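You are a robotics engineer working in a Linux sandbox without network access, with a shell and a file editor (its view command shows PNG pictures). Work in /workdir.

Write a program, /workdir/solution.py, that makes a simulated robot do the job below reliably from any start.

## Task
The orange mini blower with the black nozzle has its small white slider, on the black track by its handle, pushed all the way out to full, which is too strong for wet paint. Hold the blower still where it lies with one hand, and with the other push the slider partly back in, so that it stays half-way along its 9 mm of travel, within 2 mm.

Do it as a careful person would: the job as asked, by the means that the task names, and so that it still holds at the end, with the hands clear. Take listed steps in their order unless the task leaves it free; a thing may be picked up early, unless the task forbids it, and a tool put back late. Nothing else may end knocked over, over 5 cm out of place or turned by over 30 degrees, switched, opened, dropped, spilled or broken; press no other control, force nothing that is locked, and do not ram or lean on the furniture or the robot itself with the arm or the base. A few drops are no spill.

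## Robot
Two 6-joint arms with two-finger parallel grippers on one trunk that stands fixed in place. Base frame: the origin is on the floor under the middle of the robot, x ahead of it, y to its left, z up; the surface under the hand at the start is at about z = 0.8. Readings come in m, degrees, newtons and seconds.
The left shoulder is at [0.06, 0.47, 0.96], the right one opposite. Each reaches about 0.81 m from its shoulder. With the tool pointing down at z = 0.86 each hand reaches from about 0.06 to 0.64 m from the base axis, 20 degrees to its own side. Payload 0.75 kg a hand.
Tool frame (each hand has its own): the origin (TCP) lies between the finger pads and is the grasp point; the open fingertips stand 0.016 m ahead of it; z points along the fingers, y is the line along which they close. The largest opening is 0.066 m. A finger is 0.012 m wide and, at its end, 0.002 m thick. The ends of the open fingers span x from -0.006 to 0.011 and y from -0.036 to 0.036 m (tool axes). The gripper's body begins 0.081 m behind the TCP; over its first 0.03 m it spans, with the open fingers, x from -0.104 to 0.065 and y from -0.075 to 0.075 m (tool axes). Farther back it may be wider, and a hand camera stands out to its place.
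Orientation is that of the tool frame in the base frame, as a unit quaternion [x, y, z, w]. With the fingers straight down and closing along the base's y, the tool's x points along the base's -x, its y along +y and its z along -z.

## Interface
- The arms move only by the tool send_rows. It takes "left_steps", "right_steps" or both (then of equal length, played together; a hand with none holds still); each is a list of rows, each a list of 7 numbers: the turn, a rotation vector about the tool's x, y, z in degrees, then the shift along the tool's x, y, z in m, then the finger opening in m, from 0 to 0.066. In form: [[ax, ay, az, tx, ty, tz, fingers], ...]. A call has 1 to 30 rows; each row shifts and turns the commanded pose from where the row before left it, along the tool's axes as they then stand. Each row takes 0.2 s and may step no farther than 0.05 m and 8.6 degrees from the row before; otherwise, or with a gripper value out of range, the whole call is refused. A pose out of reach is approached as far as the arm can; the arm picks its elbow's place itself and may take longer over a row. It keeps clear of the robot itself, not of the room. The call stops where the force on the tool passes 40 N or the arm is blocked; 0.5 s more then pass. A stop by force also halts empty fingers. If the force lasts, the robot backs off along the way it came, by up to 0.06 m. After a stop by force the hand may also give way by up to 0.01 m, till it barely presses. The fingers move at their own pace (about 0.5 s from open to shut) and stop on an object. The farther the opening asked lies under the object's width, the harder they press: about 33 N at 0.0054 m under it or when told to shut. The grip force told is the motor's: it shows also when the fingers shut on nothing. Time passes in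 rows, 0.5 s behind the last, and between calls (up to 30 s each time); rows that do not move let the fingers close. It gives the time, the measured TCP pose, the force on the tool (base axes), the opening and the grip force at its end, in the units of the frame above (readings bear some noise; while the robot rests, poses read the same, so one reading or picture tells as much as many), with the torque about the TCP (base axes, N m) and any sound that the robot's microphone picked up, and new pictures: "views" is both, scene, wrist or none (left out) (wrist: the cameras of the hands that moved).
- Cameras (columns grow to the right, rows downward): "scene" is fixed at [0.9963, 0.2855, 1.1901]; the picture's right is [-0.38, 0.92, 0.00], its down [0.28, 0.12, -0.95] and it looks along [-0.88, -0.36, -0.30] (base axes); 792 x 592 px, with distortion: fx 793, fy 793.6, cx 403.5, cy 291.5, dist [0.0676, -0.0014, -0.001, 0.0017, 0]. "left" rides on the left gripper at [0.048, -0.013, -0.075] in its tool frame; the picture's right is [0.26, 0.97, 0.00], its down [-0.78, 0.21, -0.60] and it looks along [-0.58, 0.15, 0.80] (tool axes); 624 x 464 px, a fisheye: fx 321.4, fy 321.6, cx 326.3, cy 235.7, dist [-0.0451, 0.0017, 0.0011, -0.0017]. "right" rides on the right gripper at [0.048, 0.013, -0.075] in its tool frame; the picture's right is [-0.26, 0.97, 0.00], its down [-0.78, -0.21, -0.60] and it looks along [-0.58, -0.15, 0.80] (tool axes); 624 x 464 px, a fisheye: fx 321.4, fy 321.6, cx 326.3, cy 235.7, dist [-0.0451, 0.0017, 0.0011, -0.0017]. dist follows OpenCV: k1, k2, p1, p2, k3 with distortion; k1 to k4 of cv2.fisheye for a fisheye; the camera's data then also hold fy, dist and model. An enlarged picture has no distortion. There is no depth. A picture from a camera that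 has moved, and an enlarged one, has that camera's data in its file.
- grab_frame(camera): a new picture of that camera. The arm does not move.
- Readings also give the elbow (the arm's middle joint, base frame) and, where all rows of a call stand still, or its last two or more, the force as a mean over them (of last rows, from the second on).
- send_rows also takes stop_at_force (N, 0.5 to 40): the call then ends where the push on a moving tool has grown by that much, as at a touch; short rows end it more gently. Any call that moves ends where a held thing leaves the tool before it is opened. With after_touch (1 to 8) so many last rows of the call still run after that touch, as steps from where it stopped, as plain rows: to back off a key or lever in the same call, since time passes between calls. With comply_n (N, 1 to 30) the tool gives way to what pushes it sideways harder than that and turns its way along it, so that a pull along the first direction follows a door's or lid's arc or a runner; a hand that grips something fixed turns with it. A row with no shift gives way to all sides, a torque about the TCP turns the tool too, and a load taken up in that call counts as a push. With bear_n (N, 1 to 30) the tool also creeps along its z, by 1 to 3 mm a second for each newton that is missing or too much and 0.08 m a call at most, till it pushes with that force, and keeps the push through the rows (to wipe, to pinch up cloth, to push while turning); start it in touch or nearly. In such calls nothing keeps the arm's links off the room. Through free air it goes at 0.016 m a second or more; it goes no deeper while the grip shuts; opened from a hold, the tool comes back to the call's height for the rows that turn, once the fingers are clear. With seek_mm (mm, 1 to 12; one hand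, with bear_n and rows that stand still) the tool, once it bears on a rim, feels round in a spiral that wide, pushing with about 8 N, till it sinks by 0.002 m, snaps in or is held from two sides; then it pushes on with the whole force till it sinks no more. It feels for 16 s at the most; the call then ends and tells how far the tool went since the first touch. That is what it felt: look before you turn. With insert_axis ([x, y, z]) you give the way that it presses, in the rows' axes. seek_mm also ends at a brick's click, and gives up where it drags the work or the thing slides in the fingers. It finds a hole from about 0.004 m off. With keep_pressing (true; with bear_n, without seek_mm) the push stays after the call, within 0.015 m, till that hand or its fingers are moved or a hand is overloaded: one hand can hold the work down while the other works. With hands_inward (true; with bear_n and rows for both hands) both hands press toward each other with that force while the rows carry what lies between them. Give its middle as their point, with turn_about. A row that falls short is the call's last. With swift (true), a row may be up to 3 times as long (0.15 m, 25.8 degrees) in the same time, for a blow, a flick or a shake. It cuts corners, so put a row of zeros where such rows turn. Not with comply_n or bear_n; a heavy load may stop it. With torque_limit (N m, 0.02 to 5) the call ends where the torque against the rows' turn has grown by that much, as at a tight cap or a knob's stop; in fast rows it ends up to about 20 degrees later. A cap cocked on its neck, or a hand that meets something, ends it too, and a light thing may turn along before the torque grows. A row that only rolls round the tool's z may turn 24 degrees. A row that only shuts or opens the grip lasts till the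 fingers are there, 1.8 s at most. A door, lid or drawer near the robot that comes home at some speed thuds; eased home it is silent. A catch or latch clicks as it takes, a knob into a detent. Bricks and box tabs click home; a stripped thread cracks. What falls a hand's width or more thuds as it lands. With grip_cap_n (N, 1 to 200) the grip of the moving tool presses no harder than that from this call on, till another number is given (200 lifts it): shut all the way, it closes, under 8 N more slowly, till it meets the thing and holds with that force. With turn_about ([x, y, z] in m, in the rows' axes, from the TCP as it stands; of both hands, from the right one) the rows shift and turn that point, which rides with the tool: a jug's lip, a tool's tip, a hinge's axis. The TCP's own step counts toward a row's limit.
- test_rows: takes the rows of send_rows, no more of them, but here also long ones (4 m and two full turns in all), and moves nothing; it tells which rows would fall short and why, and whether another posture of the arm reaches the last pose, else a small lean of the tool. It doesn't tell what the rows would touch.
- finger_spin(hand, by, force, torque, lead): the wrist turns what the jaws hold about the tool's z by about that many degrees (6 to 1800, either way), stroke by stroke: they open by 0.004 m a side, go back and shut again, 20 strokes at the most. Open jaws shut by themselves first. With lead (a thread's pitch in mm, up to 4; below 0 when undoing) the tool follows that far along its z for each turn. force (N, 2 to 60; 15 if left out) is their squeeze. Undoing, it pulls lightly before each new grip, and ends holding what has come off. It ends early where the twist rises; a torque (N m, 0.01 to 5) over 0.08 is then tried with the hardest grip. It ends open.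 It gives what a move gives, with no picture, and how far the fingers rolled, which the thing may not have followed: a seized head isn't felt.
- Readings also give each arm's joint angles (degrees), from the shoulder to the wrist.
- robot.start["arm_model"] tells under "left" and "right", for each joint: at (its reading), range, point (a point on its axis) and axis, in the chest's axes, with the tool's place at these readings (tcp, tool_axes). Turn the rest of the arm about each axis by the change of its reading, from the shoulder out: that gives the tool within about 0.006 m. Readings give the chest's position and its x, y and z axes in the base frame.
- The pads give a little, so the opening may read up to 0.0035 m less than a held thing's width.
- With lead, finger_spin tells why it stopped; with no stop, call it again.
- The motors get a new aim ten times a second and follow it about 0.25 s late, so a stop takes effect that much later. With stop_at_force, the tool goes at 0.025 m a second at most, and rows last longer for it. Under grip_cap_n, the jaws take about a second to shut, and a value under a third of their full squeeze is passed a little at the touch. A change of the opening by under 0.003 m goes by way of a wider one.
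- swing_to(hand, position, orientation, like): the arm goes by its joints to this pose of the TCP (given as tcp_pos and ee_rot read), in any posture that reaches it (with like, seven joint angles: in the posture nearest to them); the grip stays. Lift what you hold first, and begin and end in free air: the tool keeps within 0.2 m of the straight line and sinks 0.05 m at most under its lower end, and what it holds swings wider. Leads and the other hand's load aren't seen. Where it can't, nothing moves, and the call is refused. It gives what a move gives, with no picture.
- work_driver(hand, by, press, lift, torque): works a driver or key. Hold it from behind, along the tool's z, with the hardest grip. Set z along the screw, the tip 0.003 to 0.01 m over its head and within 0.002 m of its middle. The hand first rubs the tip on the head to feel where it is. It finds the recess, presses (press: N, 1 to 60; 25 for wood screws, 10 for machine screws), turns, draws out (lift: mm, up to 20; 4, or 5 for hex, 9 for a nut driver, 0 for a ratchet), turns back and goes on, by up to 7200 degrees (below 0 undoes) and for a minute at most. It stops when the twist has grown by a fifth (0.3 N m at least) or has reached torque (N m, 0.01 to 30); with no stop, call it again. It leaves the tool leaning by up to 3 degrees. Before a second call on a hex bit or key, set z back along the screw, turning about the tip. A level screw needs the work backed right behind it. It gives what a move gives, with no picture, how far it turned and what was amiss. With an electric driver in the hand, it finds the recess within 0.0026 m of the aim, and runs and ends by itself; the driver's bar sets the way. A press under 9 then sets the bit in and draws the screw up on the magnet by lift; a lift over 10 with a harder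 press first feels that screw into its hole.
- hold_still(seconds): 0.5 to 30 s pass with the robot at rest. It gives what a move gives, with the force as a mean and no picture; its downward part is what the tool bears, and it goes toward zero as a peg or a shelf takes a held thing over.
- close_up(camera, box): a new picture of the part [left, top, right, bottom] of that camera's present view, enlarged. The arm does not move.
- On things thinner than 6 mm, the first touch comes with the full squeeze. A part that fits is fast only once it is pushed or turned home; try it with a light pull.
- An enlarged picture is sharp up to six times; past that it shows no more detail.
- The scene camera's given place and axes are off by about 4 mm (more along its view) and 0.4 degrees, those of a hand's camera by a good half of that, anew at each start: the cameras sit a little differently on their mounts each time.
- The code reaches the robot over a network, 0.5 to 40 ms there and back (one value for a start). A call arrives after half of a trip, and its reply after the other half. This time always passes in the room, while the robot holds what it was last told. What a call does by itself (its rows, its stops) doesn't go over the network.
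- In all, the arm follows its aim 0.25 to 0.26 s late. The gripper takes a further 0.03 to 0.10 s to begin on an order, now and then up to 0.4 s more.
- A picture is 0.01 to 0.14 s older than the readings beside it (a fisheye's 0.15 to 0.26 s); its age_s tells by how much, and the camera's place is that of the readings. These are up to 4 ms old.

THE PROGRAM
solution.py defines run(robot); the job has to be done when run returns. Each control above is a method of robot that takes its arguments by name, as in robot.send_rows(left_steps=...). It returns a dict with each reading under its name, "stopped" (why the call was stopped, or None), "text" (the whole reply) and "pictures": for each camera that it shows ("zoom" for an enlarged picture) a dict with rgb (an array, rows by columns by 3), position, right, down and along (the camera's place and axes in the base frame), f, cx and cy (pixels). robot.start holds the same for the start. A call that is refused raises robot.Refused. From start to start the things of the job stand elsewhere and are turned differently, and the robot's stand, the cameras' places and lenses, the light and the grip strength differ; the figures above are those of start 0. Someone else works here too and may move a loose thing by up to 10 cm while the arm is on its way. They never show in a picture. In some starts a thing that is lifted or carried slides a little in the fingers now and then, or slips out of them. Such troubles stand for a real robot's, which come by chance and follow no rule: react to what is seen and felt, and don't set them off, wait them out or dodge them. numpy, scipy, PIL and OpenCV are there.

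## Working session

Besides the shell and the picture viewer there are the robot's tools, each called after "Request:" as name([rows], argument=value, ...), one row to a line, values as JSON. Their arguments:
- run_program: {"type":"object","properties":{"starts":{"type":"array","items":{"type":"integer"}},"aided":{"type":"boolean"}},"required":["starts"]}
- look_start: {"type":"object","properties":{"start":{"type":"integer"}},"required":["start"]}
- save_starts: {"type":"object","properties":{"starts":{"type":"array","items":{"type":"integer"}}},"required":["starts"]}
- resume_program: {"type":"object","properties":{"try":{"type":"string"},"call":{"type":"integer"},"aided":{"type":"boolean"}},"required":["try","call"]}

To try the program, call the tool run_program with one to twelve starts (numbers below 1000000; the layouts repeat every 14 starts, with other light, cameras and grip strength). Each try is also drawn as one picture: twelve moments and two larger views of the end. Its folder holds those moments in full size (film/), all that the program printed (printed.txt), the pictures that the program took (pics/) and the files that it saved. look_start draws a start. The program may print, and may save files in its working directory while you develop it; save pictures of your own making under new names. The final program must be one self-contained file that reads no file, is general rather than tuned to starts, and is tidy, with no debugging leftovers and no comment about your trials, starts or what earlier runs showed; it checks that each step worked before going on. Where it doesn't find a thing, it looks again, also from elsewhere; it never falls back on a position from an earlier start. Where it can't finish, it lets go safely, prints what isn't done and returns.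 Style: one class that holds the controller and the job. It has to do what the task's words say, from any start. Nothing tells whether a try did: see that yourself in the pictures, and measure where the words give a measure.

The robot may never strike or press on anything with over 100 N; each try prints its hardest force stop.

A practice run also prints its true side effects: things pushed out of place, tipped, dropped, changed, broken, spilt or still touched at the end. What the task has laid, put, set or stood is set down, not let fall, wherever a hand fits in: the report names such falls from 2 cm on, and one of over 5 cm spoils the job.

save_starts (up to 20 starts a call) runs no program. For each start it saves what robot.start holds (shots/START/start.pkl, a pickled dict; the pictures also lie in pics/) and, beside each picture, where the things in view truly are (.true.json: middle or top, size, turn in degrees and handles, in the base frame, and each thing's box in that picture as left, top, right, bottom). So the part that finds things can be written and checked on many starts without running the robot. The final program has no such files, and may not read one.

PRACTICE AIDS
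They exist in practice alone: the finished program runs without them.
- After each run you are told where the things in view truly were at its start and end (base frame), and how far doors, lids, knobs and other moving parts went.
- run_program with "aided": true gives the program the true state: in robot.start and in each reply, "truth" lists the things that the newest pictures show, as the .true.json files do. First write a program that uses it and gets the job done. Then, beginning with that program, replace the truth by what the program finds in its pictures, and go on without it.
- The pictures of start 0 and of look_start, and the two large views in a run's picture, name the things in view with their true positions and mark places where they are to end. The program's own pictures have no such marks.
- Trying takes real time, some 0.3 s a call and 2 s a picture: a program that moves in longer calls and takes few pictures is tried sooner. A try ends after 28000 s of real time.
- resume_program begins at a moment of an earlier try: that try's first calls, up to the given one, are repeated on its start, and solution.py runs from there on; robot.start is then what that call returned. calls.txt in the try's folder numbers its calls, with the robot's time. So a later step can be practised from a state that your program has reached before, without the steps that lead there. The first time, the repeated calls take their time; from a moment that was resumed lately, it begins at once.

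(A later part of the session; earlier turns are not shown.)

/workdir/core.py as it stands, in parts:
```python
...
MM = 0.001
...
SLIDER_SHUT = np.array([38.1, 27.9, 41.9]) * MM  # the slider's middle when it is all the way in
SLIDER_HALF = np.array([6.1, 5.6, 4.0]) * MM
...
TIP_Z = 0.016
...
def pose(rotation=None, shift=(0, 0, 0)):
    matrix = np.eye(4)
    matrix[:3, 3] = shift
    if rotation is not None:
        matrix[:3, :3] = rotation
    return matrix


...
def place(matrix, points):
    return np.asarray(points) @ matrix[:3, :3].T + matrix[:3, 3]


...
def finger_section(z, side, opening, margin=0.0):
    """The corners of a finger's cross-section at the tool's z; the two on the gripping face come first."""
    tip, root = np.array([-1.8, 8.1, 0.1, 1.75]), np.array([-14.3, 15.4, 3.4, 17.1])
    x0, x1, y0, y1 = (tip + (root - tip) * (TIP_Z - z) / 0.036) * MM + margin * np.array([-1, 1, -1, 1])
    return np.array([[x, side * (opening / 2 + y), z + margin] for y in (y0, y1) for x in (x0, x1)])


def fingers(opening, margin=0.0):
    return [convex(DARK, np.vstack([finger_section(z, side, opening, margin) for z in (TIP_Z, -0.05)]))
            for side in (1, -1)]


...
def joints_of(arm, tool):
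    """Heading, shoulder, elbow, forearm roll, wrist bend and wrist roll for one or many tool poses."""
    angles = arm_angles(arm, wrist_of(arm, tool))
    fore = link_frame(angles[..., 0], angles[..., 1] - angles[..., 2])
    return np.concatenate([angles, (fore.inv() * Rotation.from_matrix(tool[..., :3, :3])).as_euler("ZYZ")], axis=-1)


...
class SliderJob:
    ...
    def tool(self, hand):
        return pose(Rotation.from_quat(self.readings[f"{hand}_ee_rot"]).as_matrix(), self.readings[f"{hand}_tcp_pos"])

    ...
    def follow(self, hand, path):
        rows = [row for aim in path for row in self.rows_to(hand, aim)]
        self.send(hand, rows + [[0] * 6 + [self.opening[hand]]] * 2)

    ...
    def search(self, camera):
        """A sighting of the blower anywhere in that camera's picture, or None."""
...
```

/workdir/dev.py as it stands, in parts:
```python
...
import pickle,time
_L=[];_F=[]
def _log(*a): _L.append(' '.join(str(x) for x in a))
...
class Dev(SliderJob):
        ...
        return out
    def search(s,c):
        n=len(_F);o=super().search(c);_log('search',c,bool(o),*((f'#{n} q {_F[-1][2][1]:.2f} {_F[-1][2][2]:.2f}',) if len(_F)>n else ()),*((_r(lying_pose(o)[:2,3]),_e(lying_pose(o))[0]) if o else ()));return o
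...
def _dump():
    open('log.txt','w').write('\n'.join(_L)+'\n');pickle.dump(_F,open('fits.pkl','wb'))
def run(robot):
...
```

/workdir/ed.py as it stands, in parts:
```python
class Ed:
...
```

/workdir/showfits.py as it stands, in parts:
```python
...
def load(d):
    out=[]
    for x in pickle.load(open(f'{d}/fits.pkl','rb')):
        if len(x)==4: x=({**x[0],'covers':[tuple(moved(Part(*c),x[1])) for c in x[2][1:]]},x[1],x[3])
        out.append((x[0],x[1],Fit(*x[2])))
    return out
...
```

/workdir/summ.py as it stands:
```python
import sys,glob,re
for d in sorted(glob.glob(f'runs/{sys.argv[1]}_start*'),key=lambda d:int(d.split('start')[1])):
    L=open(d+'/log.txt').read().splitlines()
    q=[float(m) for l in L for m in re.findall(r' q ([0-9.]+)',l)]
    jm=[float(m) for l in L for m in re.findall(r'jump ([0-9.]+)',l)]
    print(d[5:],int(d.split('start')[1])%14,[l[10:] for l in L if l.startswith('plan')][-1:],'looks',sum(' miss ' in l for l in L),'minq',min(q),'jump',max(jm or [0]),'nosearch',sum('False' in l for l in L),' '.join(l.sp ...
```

Request:
run_program(starts=[28,29,32,33,20,22,23,24])

```text
start 28: the program ran to its end; ended at 87 s after 71 calls; force stops 0; side effects: none; picture: runs/011_start28/film.png
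truly, at the start (base frame, m): mini blower middle [0.472, 0.013, 0.824], turned 79.0 degrees; blower switch middle [0.456, 0.075, 0.843], slid to 0.009 (shut 0.0, open 0.009); yoghurt pot middle [0.557, -0.277, 0.83], turned 170.0 degrees; oval painting middle [0.622, -0.268, 0.863], turned -105.0 degrees; yoghurt pot middle [0.656, -0.166, 0.83], turned -70.0 degrees; mouth tube middle [0.621, 0.072, 0.811], turned -86.0 degrees; blower cord middle [0.513, 0.242, 0.808]; wet coaster middle [0.595, 0.255, 0.863], turned 110.0 degrees; yoghurt pot middle [0.595, 0.255, 0.83], turned 30.0 degrees
truly, at the end (base frame, m): mini blower middle [0.471, 0.012, 0.824], turned 79.0 degrees; blower switch middle [0.455, 0.07, 0.843], slid to 0.0051 (shut 0.0, open 0.009); blower cord middle [0.513, 0.242, 0.808]; wet coaster middle [0.595, 0.255, 0.863], turned 110.0 degrees; yoghurt pot middle [0.557, -0.277, 0.83], turned 170.0 degrees; yoghurt pot middle [0.595, 0.255, 0.83], turned 30.0 degrees; oval painting middle [0.622, -0.268, 0.863], turned -105.0 degrees; wet coaster middle [0.585, 0.385, 0.863], turned 70.0 degrees; mouth tube middle [0.621, 0.072, 0.811], turned -86.0 degrees; yoghurt pot middle [0.585, 0.385, 0.83], turned 30.0 degrees; yoghurt pot middle [0.656, -0.166, 0.83], turned -70.0 degrees
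truly, parts that move: blower switch slides from 0 (shut) to 9 (open) mm: 9 at the start, 5.1 to 9 on the way, 5.1 at the end
Done: the slider is 5.0 mm out; half-way is 4.5 mm.

start 29: the program ran to its end; ended at 87 s after 71 calls; force stops 0; side effects: none; picture: runs/011_start29/film.png
truly, at the start (base frame, m): mini blower middle [0.434, -0.034, 0.824], turned 109.0 degrees; blower switch middle [0.389, 0.012, 0.843], slid to 0.009 (shut 0.0, open 0.009); blower cord middle [0.496, 0.197, 0.806]; wet coaster middle [0.595, 0.205, 0.863], turned 110.0 degrees; yoghurt pot middle [0.595, 0.205, 0.83], turned 30.0 degrees; yoghurt pot middle [0.557, -0.327, 0.83], turned 170.0 degrees; mouth tube middle [0.621, 0.022, 0.811], turned -86.0 degrees; yoghurt pot middle [0.656, -0.216, 0.83], turned -70.0 degrees; oval painting middle [0.622, -0.318, 0.863], turned -105.0 degrees; wet coaster middle [0.585, 0.335, 0.863], turned 70.0 degrees; yoghurt pot middle [0.585, 0.335, 0.83], turned 30.0 degrees
truly, at the end (base frame, m): mini blower middle [0.434, -0.034, 0.824], turned 110.0 degrees; blower switch middle [0.39, 0.007, 0.843], slid to 0.0041 (shut 0.0, open 0.009); blower cord middle [0.496, 0.197, 0.806]; wet coaster middle [0.595, 0.205, 0.863], turned 110.0 degrees; yoghurt pot middle [0.557, -0.327, 0.83], turned 170.0 degrees; yoghurt pot middle [0.595, 0.205, 0.83], turned 30.0 degrees; wet coaster middle [0.585, 0.335, 0.863], turned 70.0 degrees; oval painting middle [0.622, -0.318, 0.863], turned -105.0 degrees; yoghurt pot middle [0.585, 0.335, 0.83], turned 30.0 degrees; yoghurt pot middle [0.656, -0.216, 0.83], turned -70.0 degrees; mouth tube middle [0.621, 0.022, 0.811], turned -86.0 degrees
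truly, parts that move: blower switch slides from 0 (shut) to 9 (open) mm: 9 at the start, 4.1 to 9 on the way, 4.1 at the end
Done: the slider is 4.2 mm out; half-way is 4.5 mm.

start 32: the program ran to its end; ended at 89 s after 71 calls; force stops 0; side effects: none; picture: runs/011_start32/film.png
truly, at the start (base frame, m): mini blower middle [0.406, -0.127, 0.824], turned -21.0 degrees; blower switch middle [0.47, -0.122, 0.843], slid to 0.009 (shut 0.0, open 0.009); blower cord middle [0.498, 0.068, 0.807]; wet coaster middle [0.595, 0.105, 0.863], turned 110.0 degrees; yoghurt pot middle [0.557, -0.428, 0.83], turned 170.0 degrees; yoghurt pot middle [0.595, 0.105, 0.83], turned 30.0 degrees; wet coaster middle [0.585, 0.235, 0.863], turned 70.0 degrees; oval painting middle [0.622, -0.418, 0.863], turned -105.0 degrees; yoghurt pot middle [0.656, -0.316, 0.83], turned -70.0 degrees; yoghurt pot middle [0.585, 0.235, 0.83], turned 30.0 degrees; mouth tube middle [0.621, -0.079, 0.811], turned -86.0 degrees
truly, at the end (base frame, m): mini blower middle [0.406, -0.127, 0.824], turned -20.0 degrees; blower switch middle [0.466, -0.12, 0.843], slid to 0.005 (shut 0.0, open 0.009); blower cord middle [0.498, 0.068, 0.807]; wet coaster middle [0.595, 0.105, 0.863], turned 110.0 degrees; wet coaster middle [0.585, 0.235, 0.863], turned 70.0 degrees; yoghurt pot middle [0.595, 0.105, 0.83], turned 30.0 degrees; yoghurt pot middle [0.585, 0.235, 0.83], turned 30.0 degrees; yoghurt pot middle [0.557, -0.428, 0.83], turned 170.0 degrees; mouth tube middle [0.621, -0.079, 0.811], turned -86.0 degrees; oval painting middle [0.622, -0.418, 0.863], turned -105.0 degrees; yoghurt pot middle [0.656, -0.316, 0.83], turned -70.0 degrees
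truly, parts that move: blower switch slides from 0 (shut) to 9 (open) mm: 9 at the start, 5 to 9 on the way, 5 at the end
Done: the slider is 5.0 mm out; half-way is 4.5 mm.

start 33: the program ran to its end; ended at 87 s after 75 calls; force stops 0; side effects: none; picture: runs/011_start33/film.png
truly, at the start (base frame, m): mini blower middle [0.44, -0.101, 0.824], turned -126.0 degrees; blower switch middle [0.429, -0.164, 0.843], slid to 0.009 (shut 0.0, open 0.009); blower cord middle [0.509, 0.111, 0.807]; yoghurt pot middle [0.607, -0.377, 0.83], turned 170.0 degrees; wet coaster middle [0.645, 0.155, 0.863], turned 110.0 degrees; yoghurt pot middle [0.645, 0.155, 0.83], turned 30.0 degrees; oval painting middle [0.672, -0.368, 0.863], turned -105.0 degrees; mouth tube middle [0.671, -0.028, 0.811], turned -86.0 degrees; wet coaster middle [0.635, 0.285, 0.863], turned 70.0 degrees; yoghurt pot middle [0.706, -0.266, 0.83], turned -70.0 degrees; yoghurt pot middle [0.635, 0.285, 0.83], turned 30.0 degrees
truly, at the end (base frame, m): mini blower middle [0.44, -0.101, 0.824], turned -124.0 degrees; blower switch middle [0.432, -0.161, 0.843], slid to 0.0045 (shut 0.0, open 0.009); blower cord middle [0.509, 0.111, 0.807]; wet coaster middle [0.645, 0.155, 0.863], turned 110.0 degrees; yoghurt pot middle [0.607, -0.377, 0.83], turned 170.0 degrees; wet coaster middle [0.635, 0.285, 0.863], turned 70.0 degrees; yoghurt pot middle [0.645, 0.155, 0.83], turned 30.0 degrees; yoghurt pot middle [0.635, 0.285, 0.83], turned 30.0 degrees; oval painting middle [0.672, -0.368, 0.863], turned -105.0 degrees; yoghurt pot middle [0.706, -0.266, 0.83], turned -70.0 degrees; mouth tube middle [0.671, -0.028, 0.811], turned -86.0 degrees
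truly, parts that move: blower switch slides from 0 (shut) to 9 (open) mm: 9 at the start, 4.5 to 9 on the way, 4.5 at the end
Done: the slider is 4.6 mm out; half-way is 4.5 mm.

start 20: the program ran to its end; ended at 89 s after 73 calls; force stops 0; side effects: none; picture: runs/011_start20/film.png
truly, at the start (base frame, m): mini blower middle [0.384, -0.076, 0.824], turned -94.0 degrees; blower switch middle [0.407, -0.136, 0.843], slid to 0.009 (shut 0.0, open 0.009); blower cord middle [0.498, 0.066, 0.807]; yoghurt pot middle [0.607, -0.428, 0.83], turned 170.0 degrees; oval painting middle [0.672, -0.418, 0.863], turned -105.0 degrees; wet coaster middle [0.645, 0.105, 0.863], turned 110.0 degrees; yoghurt pot middle [0.645, 0.105, 0.83], turned 30.0 degrees; wet coaster middle [0.635, 0.235, 0.863], turned 70.0 degrees
truly, at the end (base frame, m): mini blower middle [0.383, -0.077, 0.824], turned -93.0 degrees; blower switch middle [0.408, -0.131, 0.843], slid to 0.0045 (shut 0.0, open 0.009); blower cord middle [0.498, 0.066, 0.807]; wet coaster middle [0.635, 0.235, 0.863], turned 70.0 degrees; wet coaster middle [0.645, 0.105, 0.863], turned 110.0 degrees; yoghurt pot middle [0.635, 0.235, 0.83], turned 30.0 degrees; yoghurt pot middle [0.645, 0.105, 0.83], turned 30.0 degrees; yoghurt pot middle [0.607, -0.428, 0.83], turned 170.0 degrees; mouth tube middle [0.671, -0.079, 0.811], turned -86.0 degrees; blower plug middle [0.582, 0.44, 0.845], turned -90.0 degrees; oval painting middle [0.672, -0.418, 0.863], turned -105.0 degrees; yoghurt pot middle [0.706, -0.316, 0.83], turned -70.0 degrees
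truly, parts that move: blower switch slides from 0 (shut) to 9 (open) mm: 9 at the start, 4.5 to 9 on the way, 4.5 at the end
Done: the slider is 4.6 mm out; half-way is 4.5 mm.

start 22: the program ran to its end; ended at 88 s after 73 calls; force stops 0; side effects: none; picture: runs/011_start22/film.png
truly, at the start (base frame, m): mini blower middle [0.415, -0.103, 0.824], turned -37.0 degrees; blower switch middle [0.478, -0.116, 0.843], slid to 0.009 (shut 0.0, open 0.009); blower cord middle [0.528, 0.106, 0.807]; wet coaster middle [0.645, 0.155, 0.863], turned 110.0 degrees; yoghurt pot middle [0.645, 0.155, 0.83], turned 30.0 degrees; yoghurt pot middle [0.607, -0.378, 0.83], turned 170.0 degrees; wet coaster middle [0.635, 0.285, 0.863], turned 70.0 degrees; mouth tube middle [0.671, -0.029, 0.811], turned -86.0 degrees; yoghurt pot middle [0.635, 0.285, 0.83], turned 30.0 degrees; oval painting middle [0.672, -0.368, 0.863], turned -105.0 degrees; yoghurt pot middle [0.706, -0.266, 0.83], turned -70.0 degrees
truly, at the end (base frame, m): mini blower middle [0.415, -0.102, 0.824], turned -38.0 degrees; blower switch middle [0.474, -0.113, 0.843], slid to 0.0045 (shut 0.0, open 0.009); blower cord middle [0.528, 0.106, 0.807]; wet coaster middle [0.645, 0.155, 0.863], turned 110.0 degrees; yoghurt pot middle [0.607, -0.378, 0.83], turned 170.0 degrees; wet coaster middle [0.635, 0.285, 0.863], turned 70.0 degrees; yoghurt pot middle [0.645, 0.155, 0.83], turned 30.0 degrees; yoghurt pot middle [0.635, 0.285, 0.83], turned 30.0 degrees; oval painting middle [0.672, -0.368, 0.863], turned -105.0 degrees; yoghurt pot middle [0.706, -0.266, 0.83], turned -70.0 degrees; mouth tube middle [0.671, -0.029, 0.811], turned -86.0 degrees
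truly, parts that move: blower switch slides from 0 (shut) to 9 (open) mm: 9 at the start, 4.5 to 9 on the way, 4.5 at the end
Done: the slider is 4.5 mm out; half-way is 4.5 mm.

start 23: the program ran to its end; ended at 94 s after 79 calls; force stops 0; side effects: none; picture: runs/011_start23/film.png
truly, at the start (base frame, m): mini blower middle [0.437, -0.171, 0.824], turned 123.0 degrees; blower switch middle [0.383, -0.137, 0.843], slid to 0.009 (shut 0.0, open 0.009); blower cord middle [0.492, 0.126, 0.806]; wet coaster middle [0.595, 0.155, 0.863], turned 110.0 degrees; yoghurt pot middle [0.595, 0.155, 0.83], turned 30.0 degrees; mouth tube middle [0.621, -0.028, 0.811], turned -86.0 degrees; yoghurt pot middle [0.557, -0.377, 0.83], turned 170.0 degrees; wet coaster middle [0.585, 0.285, 0.863], turned 70.0 degrees; yoghurt pot middle [0.585, 0.285, 0.83], turned 30.0 degrees; oval painting middle [0.622, -0.368, 0.863], turned -105.0 degrees; yoghurt pot middle [0.656, -0.266, 0.83], turned -70.0 degrees
truly, at the end (base frame, m): mini blower middle [0.437, -0.171, 0.824], turned 123.0 degrees; blower switch middle [0.385, -0.14, 0.843], slid to 0.0053 (shut 0.0, open 0.009); blower cord middle [0.492, 0.126, 0.806]; yoghurt pot middle [0.557, -0.377, 0.83], turned 170.0 degrees; wet coaster middle [0.595, 0.155, 0.863], turned 110.0 degrees; yoghurt pot middle [0.595, 0.155, 0.83], turned 30.0 degrees; wet coaster middle [0.585, 0.285, 0.863], turned 70.0 degrees; oval painting middle [0.622, -0.368, 0.863], turned -105.0 degrees; yoghurt pot middle [0.585, 0.285, 0.83], turned 30.0 degrees; yoghurt pot middle [0.656, -0.266, 0.83], turned -70.0 degrees; mouth tube middle [0.621, -0.028, 0.811], turned -86.0 degrees; blower plug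 middle [0.532, 0.49, 0.845], turned -90.0 degrees
truly, parts that move: blower switch slides from 0 (shut) to 9 (open) mm: 9 at the start, 5.3 to 9 on the way, 5.3 at the end
Trouble: the fingertip has missed the slider.
Done: the slider is 5.3 mm out; half-way is 4.5 mm.

start 24: the program ran to its end; ended at 86 s after 69 calls; force stops 0; side effects: none; picture: runs/011_start24/film.png
truly, at the start (base frame, m): mini blower middle [0.419, -0.009, 0.825], turned 34.0 degrees; blower switch middle [0.451, 0.046, 0.845], slid to 0.009 (shut 0.0, open 0.009); blower cord middle [0.502, 0.15, 0.807]; wet coaster middle [0.595, 0.155, 0.863], turned 110.0 degrees; yoghurt pot middle [0.595, 0.155, 0.83], turned 30.0 degrees; wet coaster middle [0.585, 0.285, 0.863], turned 70.0 degrees; yoghurt pot middle [0.585, 0.285, 0.83], turned 30.0 degrees; mouth tube middle [0.621, -0.028, 0.811], turned -86.0 degrees; yoghurt pot middle [0.557, -0.377, 0.83], turned 170.0 degrees; yoghurt pot middle [0.656, -0.266, 0.83], turned -70.0 degrees; oval painting middle [0.622, -0.368, 0.863], turned -105.0 degrees; blower plug middle [0.532, 0.49, 0.845], turned -90.0 degrees
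truly, at the end (base frame, m): mini blower middle [0.419, -0.009, 0.825], turned 34.0 degrees; blower switch middle [0.447, 0.044, 0.845], slid to 0.0046 (shut 0.0, open 0.009); blower cord middle [0.502, 0.15, 0.807]; wet coaster middle [0.595, 0.155, 0.863], turned 110.0 degrees; wet coaster middle [0.585, 0.285, 0.863], turned 70.0 degrees; yoghurt pot middle [0.595, 0.155, 0.83], turned 30.0 degrees; yoghurt pot middle [0.585, 0.285, 0.83], turned 30.0 degrees; yoghurt pot middle [0.557, -0.377, 0.83], turned 170.0 degrees; oval painting middle [0.622, -0.368, 0.863], turned -105.0 degrees; yoghurt pot middle [0.656, -0.266, 0.83], turned -70.0 degrees; mouth tube middle [0.621, -0.028, 0.811], turned -86.0 degrees; blower plug middle [0.532, 0.49, 0.845], turned -90.0 degrees
truly, parts that move: blower switch slides from 0 (shut) to 9 (open) mm: 9 at the start, 4.6 to 9 on the way, 4.6 at the end; spinner knob turns from 0 (shut) to 90 (open) degrees: 0 at the start, 0 to 0 on the way, 0 at the end
Done: the slider is 4.7 mm out; half-way is 4.5 mm.
```

```bash
cd /workdir; python3 summ.py 011; grep -v search runs/011_start23/log.txt | tail -32
```

```text
011_start20 6 ['left x-73 roll0 g52 skew10 rise16 tilts [32, 22]'] looks 16 minq 0.9 jump 5.7 nosearch 0 8.83 9.25 9.01 8.75 9.1 8.99 7.3 5.62 4.58 4.32 4.73 4.54
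011_start22 8 ['left x-70 roll24 g46 skew-10 rise16 tilts [33, 29]'] looks 16 minq 0.77 jump 2.1 nosearch 0 8.91 8.98 9.07 9.3 9.07 8.82 7.56 5.53 4.36 4.39 4.51 4.57
011_start23 9 ['right x-59 roll8 g55 skew50 rise24 tilts [8, 39]'] looks 19 minq 0.86 jump 3.7 nosearch 0 9.0 8.82 8.98 8.81 8.92 8.73 5.13 5.11 5.11 5.14 5.16 5.22 5.34 5.13 5.31
011_start24 10 ['right x-69 roll24 g48 skew10 rise16 tilts [28, 29]'] looks 14 minq 0.85 jump 1.4 nosearch 0 9.05 8.99 9.08 9.37 8.94 8.88 7.21 5.36 4.51 4.65 4.48 4.69
011_start28 0 ['right x-75 roll0 g52 skew10 rise16 tilts [32, 22]'] looks 15 minq 0.91 jump 3.7 nosearch 0 8.82 8.95 9.18 8.71 8.93 8.92 7.26 4.95 4.95 5.0 5.26
011_start29 1 ['right x-74 roll16 g52 skew-10 rise16 tilts [29, 29]'] looks 15 minq 0.86 jump 5.5 nosearch 0 8.95 9.15 9.09 None 9.01 8.87 7.27 5.98 4.0 4.0 4.22 4.15
011_start32 4 ['left x-69 roll24 g46 skew-10 rise16 tilts [34, 29]'] looks 15 minq 0.69 jump 3.1 nosearch 0 9.02 8.95 8.85 9.57 9.03 8.83 8.26 6.35 4.9 5.03 5.14 4.91
011_start33 5 ['left x-73 roll32 g40 skew0 rise16 tilts [35, 18]'] looks 17 minq 0.85 jump 4.9 nosearch 0 8.87 9.19 8.98 8.78 8.99 8.88 7.82 6.19 5.08 5.08 4.61 4.5 4.68 4.51
plan hold right x-58 roll8 g55 skew50 rise24 tilts [8, 39]
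 30.0 #4 r miss [ 0.1  3.7 48. ] jump 1.3 q 1.00 0.63 g [55.1 55.1] 0.0 B [122.   -0.1   0.1] H [ 452.1 -216.5  879.6]
 31.8 #5 r miss [-0.1  0.6 21.5] jump 0.2 q 1.00 0.67 g [55.1 55.1] 0.1 B [122.1  -0.1   0.2] H [ 451.2 -216.7  853. ]
 33.2 #6 r miss [-0.5  0.5  7.8] jump 0.4 q 0.99 0.71 g [55.1 55.1] 0.0 B [122.   -0.2   0.3] H [ 449.4 -217.1  839.8]
 34.7 #7 r miss [ 0.2 -0.3  2.7] jump 0.5 q 1.00 0.72 g [55.1 55.1] 0.1 B [122.   -0.2   0.2] H [ 449.7 -217.9  834.2]
 36.0 #8 r miss [0.2 0.1 0.3] jump 0.4 q 0.99 0.71 g [55.1 55.1] 0.0 B [122.   -0.3   0.3] H [ 449.1 -218.2  832.3]
 41.0 #9 r miss [ 1.3 -0.4  0.2] jump 0.3 q 1.00 0.68 g [ 0.  26.3] 9.9 B [122.   -0.5   0.3] H [ 450.2 -218.7  831.9]
   slider 8.92
plan hold right x-59 roll8 g55 skew50 rise24 tilts [8, 39]
 48.9 #11 l miss [-23.6 -25.4 -60. ] jump 3.7 q 0.92 0.69 g [66.  65.9] 0.1 B [118.5   1.1  -4.8] H [ 450.2 -218.7  831.9] tip 36.5
 50.7 #12 l miss [-11.2 -11.9 -26.7] jump 1.5 q 0.87 0.58 g [66.  65.9] 0.1 B [118.5   1.   -4.7] H [ 450.2 -218.7  831.9] tip 24.2
 52.1 #13 l miss [-3.7 -5.7 -8.3] jump 0.5 q 0.90 0.54 g [66.  65.9] 0.1 B [118.5   1.   -4.7] H [ 450.2 -218.7  831.9] tip 16.6
 53.5 #14 l miss [-1.3 -1.1 -3. ] jump 0.6 q 0.90 0.53 g [66.  65.9] 0.0 B [118.6   0.9  -4.6] H [ 450.2 -218.7  831.9] tip 14.3
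 54.7 #15 l miss [ 0.2  1.  -1.4] jump 0.3 q 0.89 0.53 g [66.  65.9] 0.0 B [118.6   0.9  -4.7] H [ 450.2 -218.7  831.9] tip 12.7
 55.9 #16 l miss [ 0.2 -0.5  0.2] jump 0.2 q 0.88 0.49 g [66.  65.9] 0.1 B [118.4   0.9  -4.6] H [ 450.2 -218.7  831.9] tip 12.8
 57.1 #17 l miss [ 0.3 -0.2  0. ] jump 0.0 q 0.88 0.50 g [66.  65.9] 0.1 B [118.5   1.   -4.7] H [ 450.2 -218.7  831.9] tip 12.7
   slider 8.73
 58.8 #18 l miss [-0.4 -0.9 -0.3] jump 0.4 q 0.87 0.50 g [47.4 47. ] 0.1 B [118.7   0.9  -4.7] H [ 450.2 -218.8  831.9] tip 7.9
   slider 5.13
 60.2 #19 l miss [-0.4 -1.  -0.2] jump 0.1 q 0.87 0.48 g [35.8 36.3] 0.0 B [118.7   0.8  -4.7] H [ 450.2 -218.8  831.9] tip 4.7
   slider 5.11
 61.7 #20 l miss [-0.5 -1.2 -0.1] jump 0.1 q 0.87 0.47 g [33.7 34. ] 0.1 B [118.7   0.8  -4.7] H [ 450.3 -218.8  831.9] tip 4.2
   slider 5.11
 63.2 #21 l miss [-0.8 -1.4 -0.8] jump 0.3 q 0.88 0.46 g [31.7 31.4] 0.1 B [118.9   0.8  -4.8] H [ 450.3 -218.8  831.9] tip 3.7
   slider 5.14
 64.2 #22 l miss [ 0.1 -0.8 -0.6] jump 0.4 q 0.88 0.46 g [29.5 29.6] 0.0 B [118.9   0.8  -4.8] H [ 450.3 -218.8  831.9] tip 2.3
   slider 5.16
 65.3 #23 l miss [ 0.  -0.8 -0.8] jump 0.2 q 0.86 0.45 g [27.2 27.4] 0.1 B [118.9   0.7  -4.8] H [ 450.3 -218.8  831.8] tip 1.7
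   slider 5.22
   slider 5.34
   slider 5.13
   slider 5.31
```

```bash
cd /workdir && cat showfits.py; python3 showfits.py runs/011_start23 17 18 19 23
```

```text
import sys,pickle,numpy as np,cv2
from core import *
def prep(p): return prepared(p,[Part(*c) for c in p.get('covers',[])])
def load(d):
    out=[]
    for x in pickle.load(open(f'{d}/fits.pkl','rb')):
        if len(x)==4: x=({**x[0],'covers':[tuple(moved(Part(*c),x[1])) for c in x[2][1:]]},x[1],x[3])
        out.append((x[0],x[1],Fit(*x[2])))
    return out
def draw(p,v,f,k=''):
    p=prep(p);im=np.ascontiguousarray(np.asarray(p['rgb'])[...,::-1]).copy()
    s=read_slider(p,f.pose,TRAVEL)
    for view,parts,o,col in((v,BODY,[],(255,120,0)),(f.pose,BODY,[SLIDER_SWEEP],(0,255,0)),(f.pose,[slider_at(s or TRAVEL)],BODY,(255,0,255))):
        pts=outline(p,view,parts,o,1.5*MM)[0]
        if len(pts):
            for q in project(p,place(view,pts)): cv2.circle(im,tuple(int(round(x)) for x in q),1,col,-1)
    cv2.putText(im,f'{k} {f.share:.2f} {f.length:.2f} s={s and round(s*1000,1)}',(5,20),0,.7,(255,255,255),2)
    return im
def mont(ims,cols=3,W=480,H=480):
    out=np.zeros((-(-len(ims)//cols)*H,cols*W,3),np.uint8)
    for i,im in enumerate(ims):
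        s=min(W/im.shape[1],H/im.shape[0]);im=cv2.resize(im,None,fx=s,fy=s,interpolation=cv2.INTER_AREA)[:H,:W]
        out[i//cols*H:i//cols*H+im.shape[0],i%cols*W:i%cols*W+im.shape[1]]=im
    return out
if __name__=='__main__':
    F=load(sys.argv[1]);idx=[int(a) for a in sys.argv[2:]] or range(len(F))
    cv2.imwrite('v/fits.png',mont([draw(*F[i],i) for i in idx],min(3,len(idx)) if len(idx)!=4 else 2))
```

View /workdir/v/fits.png

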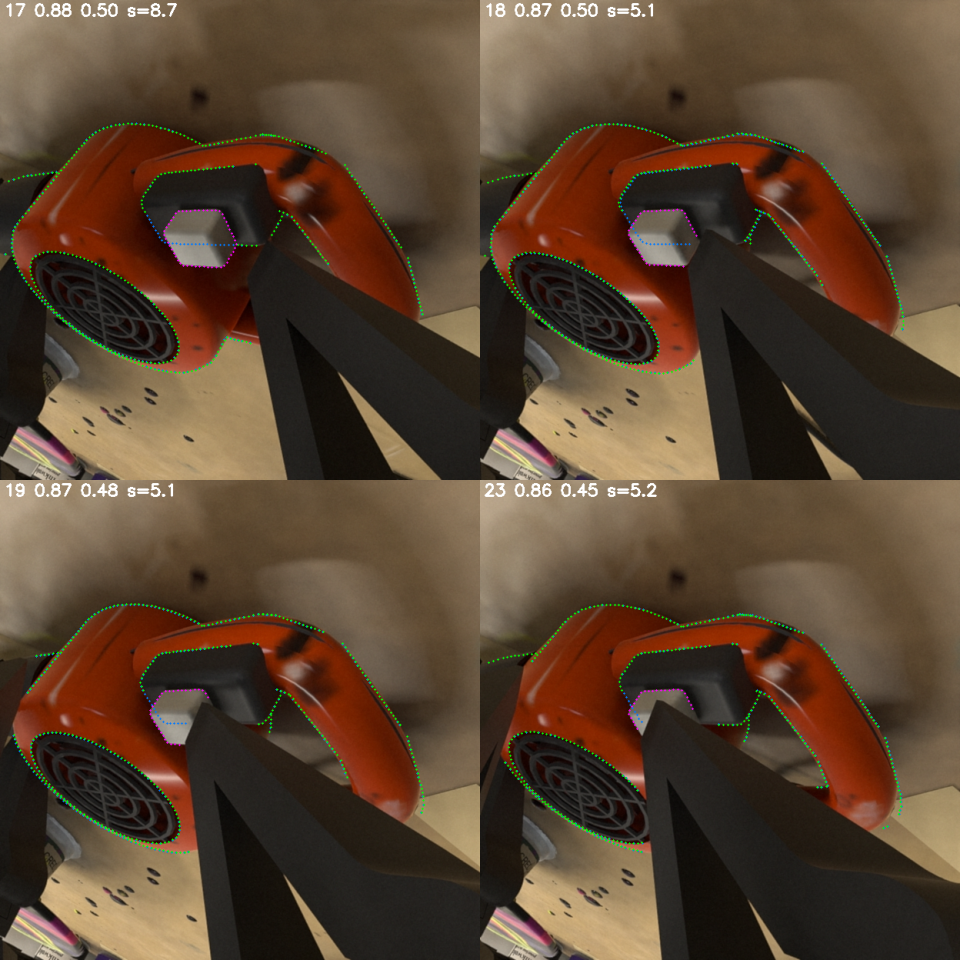

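```bash
cd /workdir && cat > tcontact.py <<'E'
import sys,glob,re,pickle,numpy as np
from core import *
from showfits import load
def kabsch(a,b):
    r=Rotation.align_vectors(b-b.mean(0),a-a.mean(0))[0].as_matrix();return pose(r,b.mean(0)-r@a.mean(0))
def face_of(tool,opening,grow=0):
    side=np.sign(tool[0,1])
    edges=[np.linspace(*(finger_section(z,side,opening)[:2]+[[-grow,0,0],[grow,0,0]]),41) for z in (TIP_Z,TIP_Z-12*MM)]
    return place(tool,np.linspace(*edges,49).reshape(-1,3))
def pushed(tool,w,m,grow=0):
    f=face_of(tool,w,grow);ins=(np.abs(f[:,1:]-SLIDER_SHUT[1:])<SLIDER_HALF[1:]+m).all(1)
    return (f[ins,0].min(initial=1)-SLIDER_SHUT[0]-SLIDER_HALF[0])*1000
for d in sorted(glob.glob('runs/01[01]_start*')):
    L=open(d+'/log.txt').read().splitlines();F=load(d);out=[]
    for a,b in zip(L,L[1:]):
        m=re.search(r'#(\d+) . miss.* g \[ *([\d.]+) +([\d.]+) *\].*tip ([\d.]+)',a)
        if m and 'slider' in b and float(m[2])<65:
            p,_,f=F[int(m[1])];w=float(m[3])*MM
            mount=kabsch(np.vstack([x.points for x in fingers(w,MM)]),np.vstack([c[1] for c in p['covers'][:2]]))
            t=inv(f.pose)@mount;s=float(b.split()[1])
            out.append([s,float(m[4])-s,pushed(t,w,0)-s,pushed(t,w,-MM)-s,pushed(t,w,MM)-s,pushed(t,w,0,MM)-s])
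    print(d[5:],[l[10:] for l in L if l.startswith('plan')][-1].split(' g')[1][3:],' | '.join(' '.join(f'{v:.1f}' for v in o) for o in out[:4]))
E
python3 tcontact.py
```

```text
010_start11 skew-0 rise16 tilts [35, 22] 7.7 0.0 0.1 0.1 0.1 -0.0 | 6.4 0.2 0.1 0.1 0.1 0.1 | 4.8 -0.1 -0.1 -0.1 -0.1 -0.1
010_start12 skew-20 rise16 tilts [24, 35] 8.5 0.1 -0.1 0.1 -0.2 -0.0 | 6.9 0.3 0.1 0.3 -0.1 0.1 | 5.2 0.2 -0.1 0.1 -0.3 -0.1 | 4.3 0.1 -0.1 0.2 -0.4 -0.1
010_start13 skew20 rise8 tilts [40, 18] 7.3 -0.0 0.1 0.4 -0.0 0.0 | 5.7 0.5 0.5 0.5 0.5 0.3 | 4.0 0.4 0.5 0.5 0.5 0.2
010_start2 skew-20 rise16 tilts [24, 35] 7.2 0.3 0.1 0.3 -0.0 0.1 | 6.2 0.0 -0.1 0.1 -0.3 -0.1 | 4.1 0.3 0.1 0.4 -0.2 0.1
010_start3 skew0 rise16 tilts [40, 35] 7.7 -0.0 0.0 0.0 0.0 -0.1 | 6.5 0.1 0.1 0.1 0.1 -0.1 | 4.5 0.3 0.3 0.3 0.3 0.2
010_start7 skew-20 rise16 tilts [16, 43] 8.6 0.0 -0.4 -0.2 -0.5 -0.4 | 7.2 0.2 -0.2 0.0 -0.3 -0.2 | 5.6 0.0 -0.2 -0.1 -0.4 -0.2 | 4.8 -0.1 -0.3 -0.1 -0.4 -0.3
011_start20 skew10 rise16 tilts [32, 22] 7.3 0.4 0.4 0.5 0.4 0.4 | 5.6 0.5 0.5 0.5 0.5 0.4 | 4.6 0.3 0.3 0.3 0.3 0.3
011_start22 skew-10 rise16 tilts [33, 29] 7.6 0.0 -0.0 0.0 -0.1 -0.0 | 5.5 0.4 0.4 0.4 0.3 0.4 | 4.4 0.0 -0.1 -0.1 -0.1 -0.1
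011_start23 skew50 rise24 tilts [8, 39] 5.1 2.8 1.5 2.5 0.7 1.4 | 5.1 -0.4 0.5 950.7 -0.5 0.6 | 5.1 -0.9 0.4 950.7 -0.8 0.4 | 5.1 -1.4 950.7 950.7 -0.3 950.7
011_start24 skew10 rise16 tilts [28, 29] 7.2 0.1 0.0 0.1 -0.0 0.0 | 5.4 0.8 0.8 0.9 0.7 0.8 | 4.5 -0.0 -0.0 0.1 -0.1 -0.0
011_start28 skew10 rise16 tilts [32, 22] 7.3 -0.2 -0.0 0.1 -0.1 -0.0 | 5.0 0.5 0.7 0.8 0.6 0.7
011_start29 skew-10 rise16 tilts [29, 29] 7.3 0.2 0.1 0.2 0.1 0.1 | 6.0 0.0 0.0 0.2 -0.1 0.0 | 4.0 0.2 0.2 0.4 0.1 0.2
011_start32 skew-10 rise16 tilts [34, 29] 8.3 -0.4 -0.4 -0.4 -0.5 -0.4 | 6.3 -0.4 -0.5 -0.4 -0.6 -0.5 | 4.9 -0.1 -0.1 0.0 -0.2 -0.1
011_start33 skew0 rise16 tilts [35, 18] 7.8 0.1 0.0 0.1 0.0 0.0 | 6.2 -0.1 -0.1 -0.1 -0.1 -0.1 | 5.1 -0.4 -0.4 -0.4 -0.4 -0.4 | 5.1 -0.3 -0.3 -0.3 -0.3 -0.3
```

```bash
cd /workdir && cat tplan2.py; cat ed.py; python3 - <<'E'
import glob,re
for d in sorted(glob.glob('/workdir/runs/01[01]_start*')):
    L=open(d+'/log.txt').read().splitlines()
    H=[re.search(r'miss \[(.*?)\]',l)[1].split() for l in L if ' miss ' in l and 'tip' not in l and not re.search(r'g \[ 0\.',l)][2:]
    P=[re.search(r'miss \[(.*?)\]',l)[1].split() for l in L if ' miss ' in l and 'tip' in l and 'g [66' in l][2:]
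    print(d[14:],'H',len(H)-1,'P',len(P)-1,' '.join(p[2] for p in P))
E
```

```text
from showfits import *
from tplan import obstacles
import json,time
class R: pass
def describe(j,O,Bt):
    h=j.stance[j.holder];w=fingertip(j.stance[j.pusher].pose,.066)[1]
    o=f'hold {j.holder[0]} x{h.pose[0,3]*1000:.0f} roll{np.degrees(np.arcsin(abs(h.pose[2,1]))):.0f} g{h.opening*1000:.0f} skew{np.degrees(np.arctan2(w[1],-w[0])):.0f} rise{np.degrees(np.arcsin(w[2])):.0f} sight{np.degrees(np.arcsin(unit(place(j.stance[j.pusher].pose, CAMERA_BALL[:3]) - SLIDER_SHUT)[2])):.0f}';bl=[]
    for k in (j.holder,j.pusher):
        st=j.stance[k];T=Bt@st.pose;bl.append(arm_balls(j.arms[k],T,st.opening));body=bl[-1][16:]
        ob=min(clearance(hand_balls(Bt@backed_off(st.pose,d),st.opening),O) for d in (0,.0125,.025,.05))
        o+=f' | c{st.cost:.1f} tilt{np.degrees(np.arccos(-T[2,2])):.0f} r{norm(wrist_of(j.arms[k],T)-j.arms[k].shoulder):.3f} low{(body[:,2]-body[:,3]).min()*1000-800:.0f} obs{ob*1000:.0f}'
    return o+f' gap{clearance(*bl)*1000:.0f}'
if __name__=='__main__':
  ims=[]
  for d in sys.argv[1:]:
    s=int(d.split('start')[1])%14
    S=pickle.load(open(f'{d}/survey.pkl','rb'));S=[Sighting(*x) for x in (S.values() if isinstance(S,dict) else S) if x]
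    r=R();r.start=pickle.load(open(f'shots/{s}/start.pkl','rb'));j=SliderJob(r)
    j.blower=B=lying_pose(S[0]);j.blower_for=dict.fromkeys(HANDS,B)
    b=[o for o in json.load(open(f'shots/{s}/pics/000_scene.true.json'))['things'] if o['name']=='mini blower'][0]
    Bt=pose(turn([0,0,np.radians(b['yaw'])]),[*b['centre'][:2],.8])@pose(None,[.011,0,0]);O=obstacles(s)
    t=time.time();C=find_clutter(S);j.weigh_stances(C);t1=time.time();j.plan([HANDS,HANDS[::-1]],j.holds,j.pushes)
    print(f'{s:2d}',describe(j,O,Bt),f'{t1-t:.1f}+{time.time()-t1:.1f}s')
    im=np.zeros((400,400,3),np.uint8);px=lambda P:np.int32((Bt[1::-1,3]-P[:,1::-1])*700+200)
    P=place(Bt,C.data[np.argsort(C.data[:,2])])
    for q,z in zip(px(P),P[:,2]): cv2.circle(im,tuple(map(int,q)),3,(int(50+(z-.8)*2200),)*3,-1)
    for q in px(O): cv2.circle(im,tuple(map(int,q)),1,(255,0,0),-1)
    for p in BODY: cv2.polylines(im,[cv2.convexHull(px(place(Bt,p.points)))],True,(0,128,255))
    cv2.putText(im,str(s),(5,25),0,.8,(0,255,0),2);ims.append(im)
  cv2.imwrite('v/a.png',mont(ims,4,360,360))
class Ed:
    def __init__(s,f='core.py'): s.f=f; s.s=open(f).read()
    def __enter__(s): return s
    def __call__(s,a,b):
        assert s.s.count(a)==1,(a,s.s.count(a))
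        s.s=s.s.replace(a,b)
    def between(s,a,b,new):
        assert s.s.count(a)==1,(a,s.s.count(a))
        i=s.s.index(a);j=s.s.index(b,i+1) if b else len(s.s)
        s.s=s.s[:i]+new+s.s[j:]
    def __exit__(s,t,*a):
        if t is None: open(s.f,'w').write(s.s)
010_start11 H 1 P 6 -8.2 -1.1 -3.3 1.7 1.7 -0.4 -0.4
010_start12 H 1 P 11 -9.3 -1.2 -1.5 1.9 -5.1 1.8 1.8 1.7 -4.1 4.9 0.9 0.8
010_start13 H 1 P 4 -7.2 -2.5 -1.7 0. 0.3
010_start2 H 2 P 3 -8.1 -3.1 -0.4 -0.4
010_start3 H 6 P 3 -9.2 -1.8 -1.3 -0.8
010_start7 H 2 P 3 -7.1 -2.1 -0.7 -0.4
011_start20 H 3 P 3 -6.5 -2.9 -0.2 0.
011_start22 H 1 P 5 -6.8 -3.7 -1.7 1.9 1. 1.
011_start23 H 2 P 4 -8.3 -3. -1.4 0.2 0.
011_start24 H 2 P 2 -12. -1. -0.5
011_start28 H 2 P 4 -7. -2.2 -1.3 -0.3 -0.3
011_start29 H 3 P 2 -6.6 -0.9 -0.7
011_start32 H 2 P 3 -7.8 -2.6 -0.7 -0.5
011_start33 H 2 P 3 -8.6 -3.1 -1. -0.8
```

```bash
cd /workdir && python3 - <<'E'
from ed import Ed
with Ed('dev.py') as rep:
    rep("    def search(s,c):","""    def follow(s,hand,path):
        arm=s.arms[hand];j=lambda T:np.degrees(joints_of(arm,T));a0,c0,q0=j(s.aim[hand]),j(s.command[hand]),j(s.tool(hand))
        super().follow(hand,path);a,c,q=j(s.aim[hand]),j(s.command[hand]),j(s.tool(hand))
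        _J.append((hand,s.readings['time_s'],len(_L),a-a0,c-c0,q-q0,c-q,q,s.readings[hand+'_force']))
    def search(s,c):""")
    rep("_L=[];_F=[]","_L=[];_F=[];_J=[]")
    rep("pickle.dump(_F,open('fits.pkl','wb'))","pickle.dump(_F,open('fits.pkl','wb'));pickle.dump(_J,open('joints.pkl','wb'))")
E
cat core.py dev.py > solution.py
```

```text
(no output)
```

Request:
run_program(starts=[12,11,3,22])

```text
start 12: the program ran to its end; ended at 90 s after 77 calls; force stops 0; side effects: none; picture: runs/012_start12/film.png
truly, at the start (base frame, m): mini blower middle [0.386, -0.126, 0.824], turned 9.0 degrees; blower switch middle [0.44, -0.09, 0.843], slid to 0.009 (shut 0.0, open 0.009); blower cord middle [0.494, 0.107, 0.806]; wet coaster middle [0.595, 0.155, 0.863], turned 110.0 degrees; yoghurt pot middle [0.595, 0.155, 0.83], turned 30.0 degrees; wet coaster middle [0.585, 0.285, 0.863], turned 70.0 degrees; mouth tube middle [0.621, -0.029, 0.811], turned -86.0 degrees; yoghurt pot middle [0.585, 0.285, 0.83], turned 30.0 degrees; yoghurt pot middle [0.557, -0.378, 0.83], turned 170.0 degrees; oval painting middle [0.622, -0.368, 0.863], turned -105.0 degrees; yoghurt pot middle [0.656, -0.266, 0.83], turned -70.0 degrees
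truly, at the end (base frame, m): mini blower middle [0.386, -0.127, 0.824], turned 8.0 degrees; blower switch middle [0.435, -0.092, 0.843], slid to 0.0044 (shut 0.0, open 0.009); blower cord middle [0.494, 0.107, 0.806]; wet coaster middle [0.595, 0.155, 0.863], turned 110.0 degrees; yoghurt pot middle [0.557, -0.378, 0.83], turned 170.0 degrees; yoghurt pot middle [0.595, 0.155, 0.83], turned 30.0 degrees; wet coaster middle [0.585, 0.285, 0.863], turned 70.0 degrees; yoghurt pot middle [0.585, 0.285, 0.83], turned 30.0 degrees; oval painting middle [0.622, -0.368, 0.863], turned -105.0 degrees; yoghurt pot middle [0.656, -0.266, 0.83], turned -70.0 degrees; mouth tube middle [0.621, -0.029, 0.811], turned -86.0 degrees; blower plug middle [0.532, 0.49, 0.845], turned -90.0 degrees
truly, parts that move: blower switch slides from 0 (shut) to 9 (open) mm: 9 at the start, 4.4 to 9 on the way, 4.4 at the end
Done: the slider is 4.4 mm out; half-way is 4.5 mm.

start 11: the program ran to its end; ended at 80 s after 73 calls; force stops 0; side effects: none; picture: runs/012_start11/film.png
truly, at the start (base frame, m): mini blower middle [0.332, 0.024, 0.824], turned 54.0 degrees; blower switch middle [0.345, 0.087, 0.843], slid to 0.009 (shut 0.0, open 0.009); blower cord middle [0.47, 0.191, 0.806]; wet coaster middle [0.595, 0.205, 0.863], turned 110.0 degrees; wet coaster middle [0.585, 0.335, 0.863], turned 70.0 degrees; yoghurt pot middle [0.595, 0.205, 0.83], turned 30.0 degrees; yoghurt pot middle [0.585, 0.335, 0.83], turned 30.0 degrees; yoghurt pot middle [0.557, -0.328, 0.83], turned 170.0 degrees; mouth tube middle [0.621, 0.021, 0.811], turned -86.0 degrees
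truly, at the end (base frame, m): mini blower middle [0.333, 0.024, 0.824], turned 56.0 degrees; blower switch middle [0.341, 0.084, 0.843], slid to 0.0049 (shut 0.0, open 0.009); blower cord middle [0.47, 0.191, 0.806]; wet coaster middle [0.595, 0.205, 0.863], turned 110.0 degrees; yoghurt pot middle [0.595, 0.205, 0.83], turned 30.0 degrees; wet coaster middle [0.585, 0.335, 0.863], turned 70.0 degrees; yoghurt pot middle [0.557, -0.328, 0.83], turned 170.0 degrees; yoghurt pot middle [0.585, 0.335, 0.83], turned 30.0 degrees; oval painting middle [0.622, -0.318, 0.863], turned -105.0 degrees; yoghurt pot middle [0.656, -0.216, 0.83], turned -70.0 degrees; mouth tube middle [0.621, 0.021, 0.811], turned -86.0 degrees; blower plug middle [0.532, 0.54, 0.845], turned -90.0 degrees
truly, parts that move: blower switch slides from 0 (shut) to 9 (open) mm: 9 at the start, 4.9 to 9 on the way, 4.9 at the end
Done: the slider is 4.9 mm out; half-way is 4.5 mm.

start 3: the program ran to its end; ended at 89 s after 69 calls; force stops 0; side effects: none; picture: runs/012_start3/film.png
truly, at the start (base frame, m): mini blower middle [0.45, -0.168, 0.824], turned 10.0 degrees; blower switch middle [0.503, -0.132, 0.843], slid to 0.009 (shut 0.0, open 0.009); yoghurt pot middle [0.557, -0.377, 0.83], turned 170.0 degrees; blower cord middle [0.506, 0.114, 0.809]; oval painting middle [0.622, -0.368, 0.863], turned -105.0 degrees; yoghurt pot middle [0.656, -0.266, 0.83], turned -70.0 degrees; wet coaster middle [0.595, 0.155, 0.863], turned 110.0 degrees; yoghurt pot middle [0.595, 0.155, 0.83], turned 30.0 degrees; mouth tube middle [0.621, -0.028, 0.811], turned -86.0 degrees; wet coaster middle [0.585, 0.285, 0.863], turned 70.0 degrees
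truly, at the end (base frame, m): mini blower middle [0.452, -0.168, 0.824], turned 9.0 degrees; blower switch middle [0.5, -0.133, 0.843], slid to 0.0045 (shut 0.0, open 0.009); blower cord middle [0.506, 0.114, 0.809]; wet coaster middle [0.595, 0.155, 0.863], turned 110.0 degrees; yoghurt pot middle [0.557, -0.377, 0.83], turned 170.0 degrees; yoghurt pot middle [0.595, 0.155, 0.83], turned 30.0 degrees; wet coaster middle [0.585, 0.285, 0.863], turned 70.0 degrees; oval painting middle [0.622, -0.368, 0.863], turned -105.0 degrees; yoghurt pot middle [0.585, 0.285, 0.83], turned 30.0 degrees; yoghurt pot middle [0.656, -0.266, 0.83], turned -70.0 degrees; mouth tube middle [0.621, -0.028, 0.811], turned -86.0 degrees
truly, parts that move: blower switch slides from 0 (shut) to 9 (open) mm: 9 at the start, 4.5 to 9 on the way, 4.5 at the end
Done: the slider is 4.5 mm out; half-way is 4.5 mm.

start 22: the program ran to its end; ended at 89 s after 73 calls; force stops 0; side effects: none; picture: runs/012_start22/film.png
truly, at the start (base frame, m): mini blower middle [0.415, -0.103, 0.824], turned -37.0 degrees; blower switch middle [0.478, -0.116, 0.843], slid to 0.009 (shut 0.0, open 0.009); blower cord middle [0.528, 0.106, 0.807]; wet coaster middle [0.645, 0.155, 0.863], turned 110.0 degrees; yoghurt pot middle [0.645, 0.155, 0.83], turned 30.0 degrees; yoghurt pot middle [0.607, -0.378, 0.83], turned 170.0 degrees; wet coaster middle [0.635, 0.285, 0.863], turned 70.0 degrees; mouth tube middle [0.671, -0.029, 0.811], turned -86.0 degrees; yoghurt pot middle [0.635, 0.285, 0.83], turned 30.0 degrees; oval painting middle [0.672, -0.368, 0.863], turned -105.0 degrees; yoghurt pot middle [0.706, -0.266, 0.83], turned -70.0 degrees
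truly, at the end (base frame, m): mini blower middle [0.415, -0.103, 0.824], turned -38.0 degrees; blower switch middle [0.474, -0.114, 0.843], slid to 0.0045 (shut 0.0, open 0.009); blower cord middle [0.528, 0.106, 0.807]; wet coaster middle [0.645, 0.155, 0.863], turned 110.0 degrees; yoghurt pot middle [0.607, -0.378, 0.83], turned 170.0 degrees; wet coaster middle [0.635, 0.285, 0.863], turned 70.0 degrees; yoghurt pot middle [0.645, 0.155, 0.83], turned 30.0 degrees; yoghurt pot middle [0.635, 0.285, 0.83], turned 30.0 degrees; oval painting middle [0.672, -0.368, 0.863], turned -105.0 degrees; yoghurt pot middle [0.706, -0.266, 0.83], turned -70.0 degrees; mouth tube middle [0.671, -0.029, 0.811], turned -86.0 degrees
truly, parts that move: blower switch slides from 0 (shut) to 9 (open) mm: 9 at the start, 4.5 to 9 on the way, 4.5 at the end
Done: the slider is 4.5 mm out; half-way is 4.5 mm.
```

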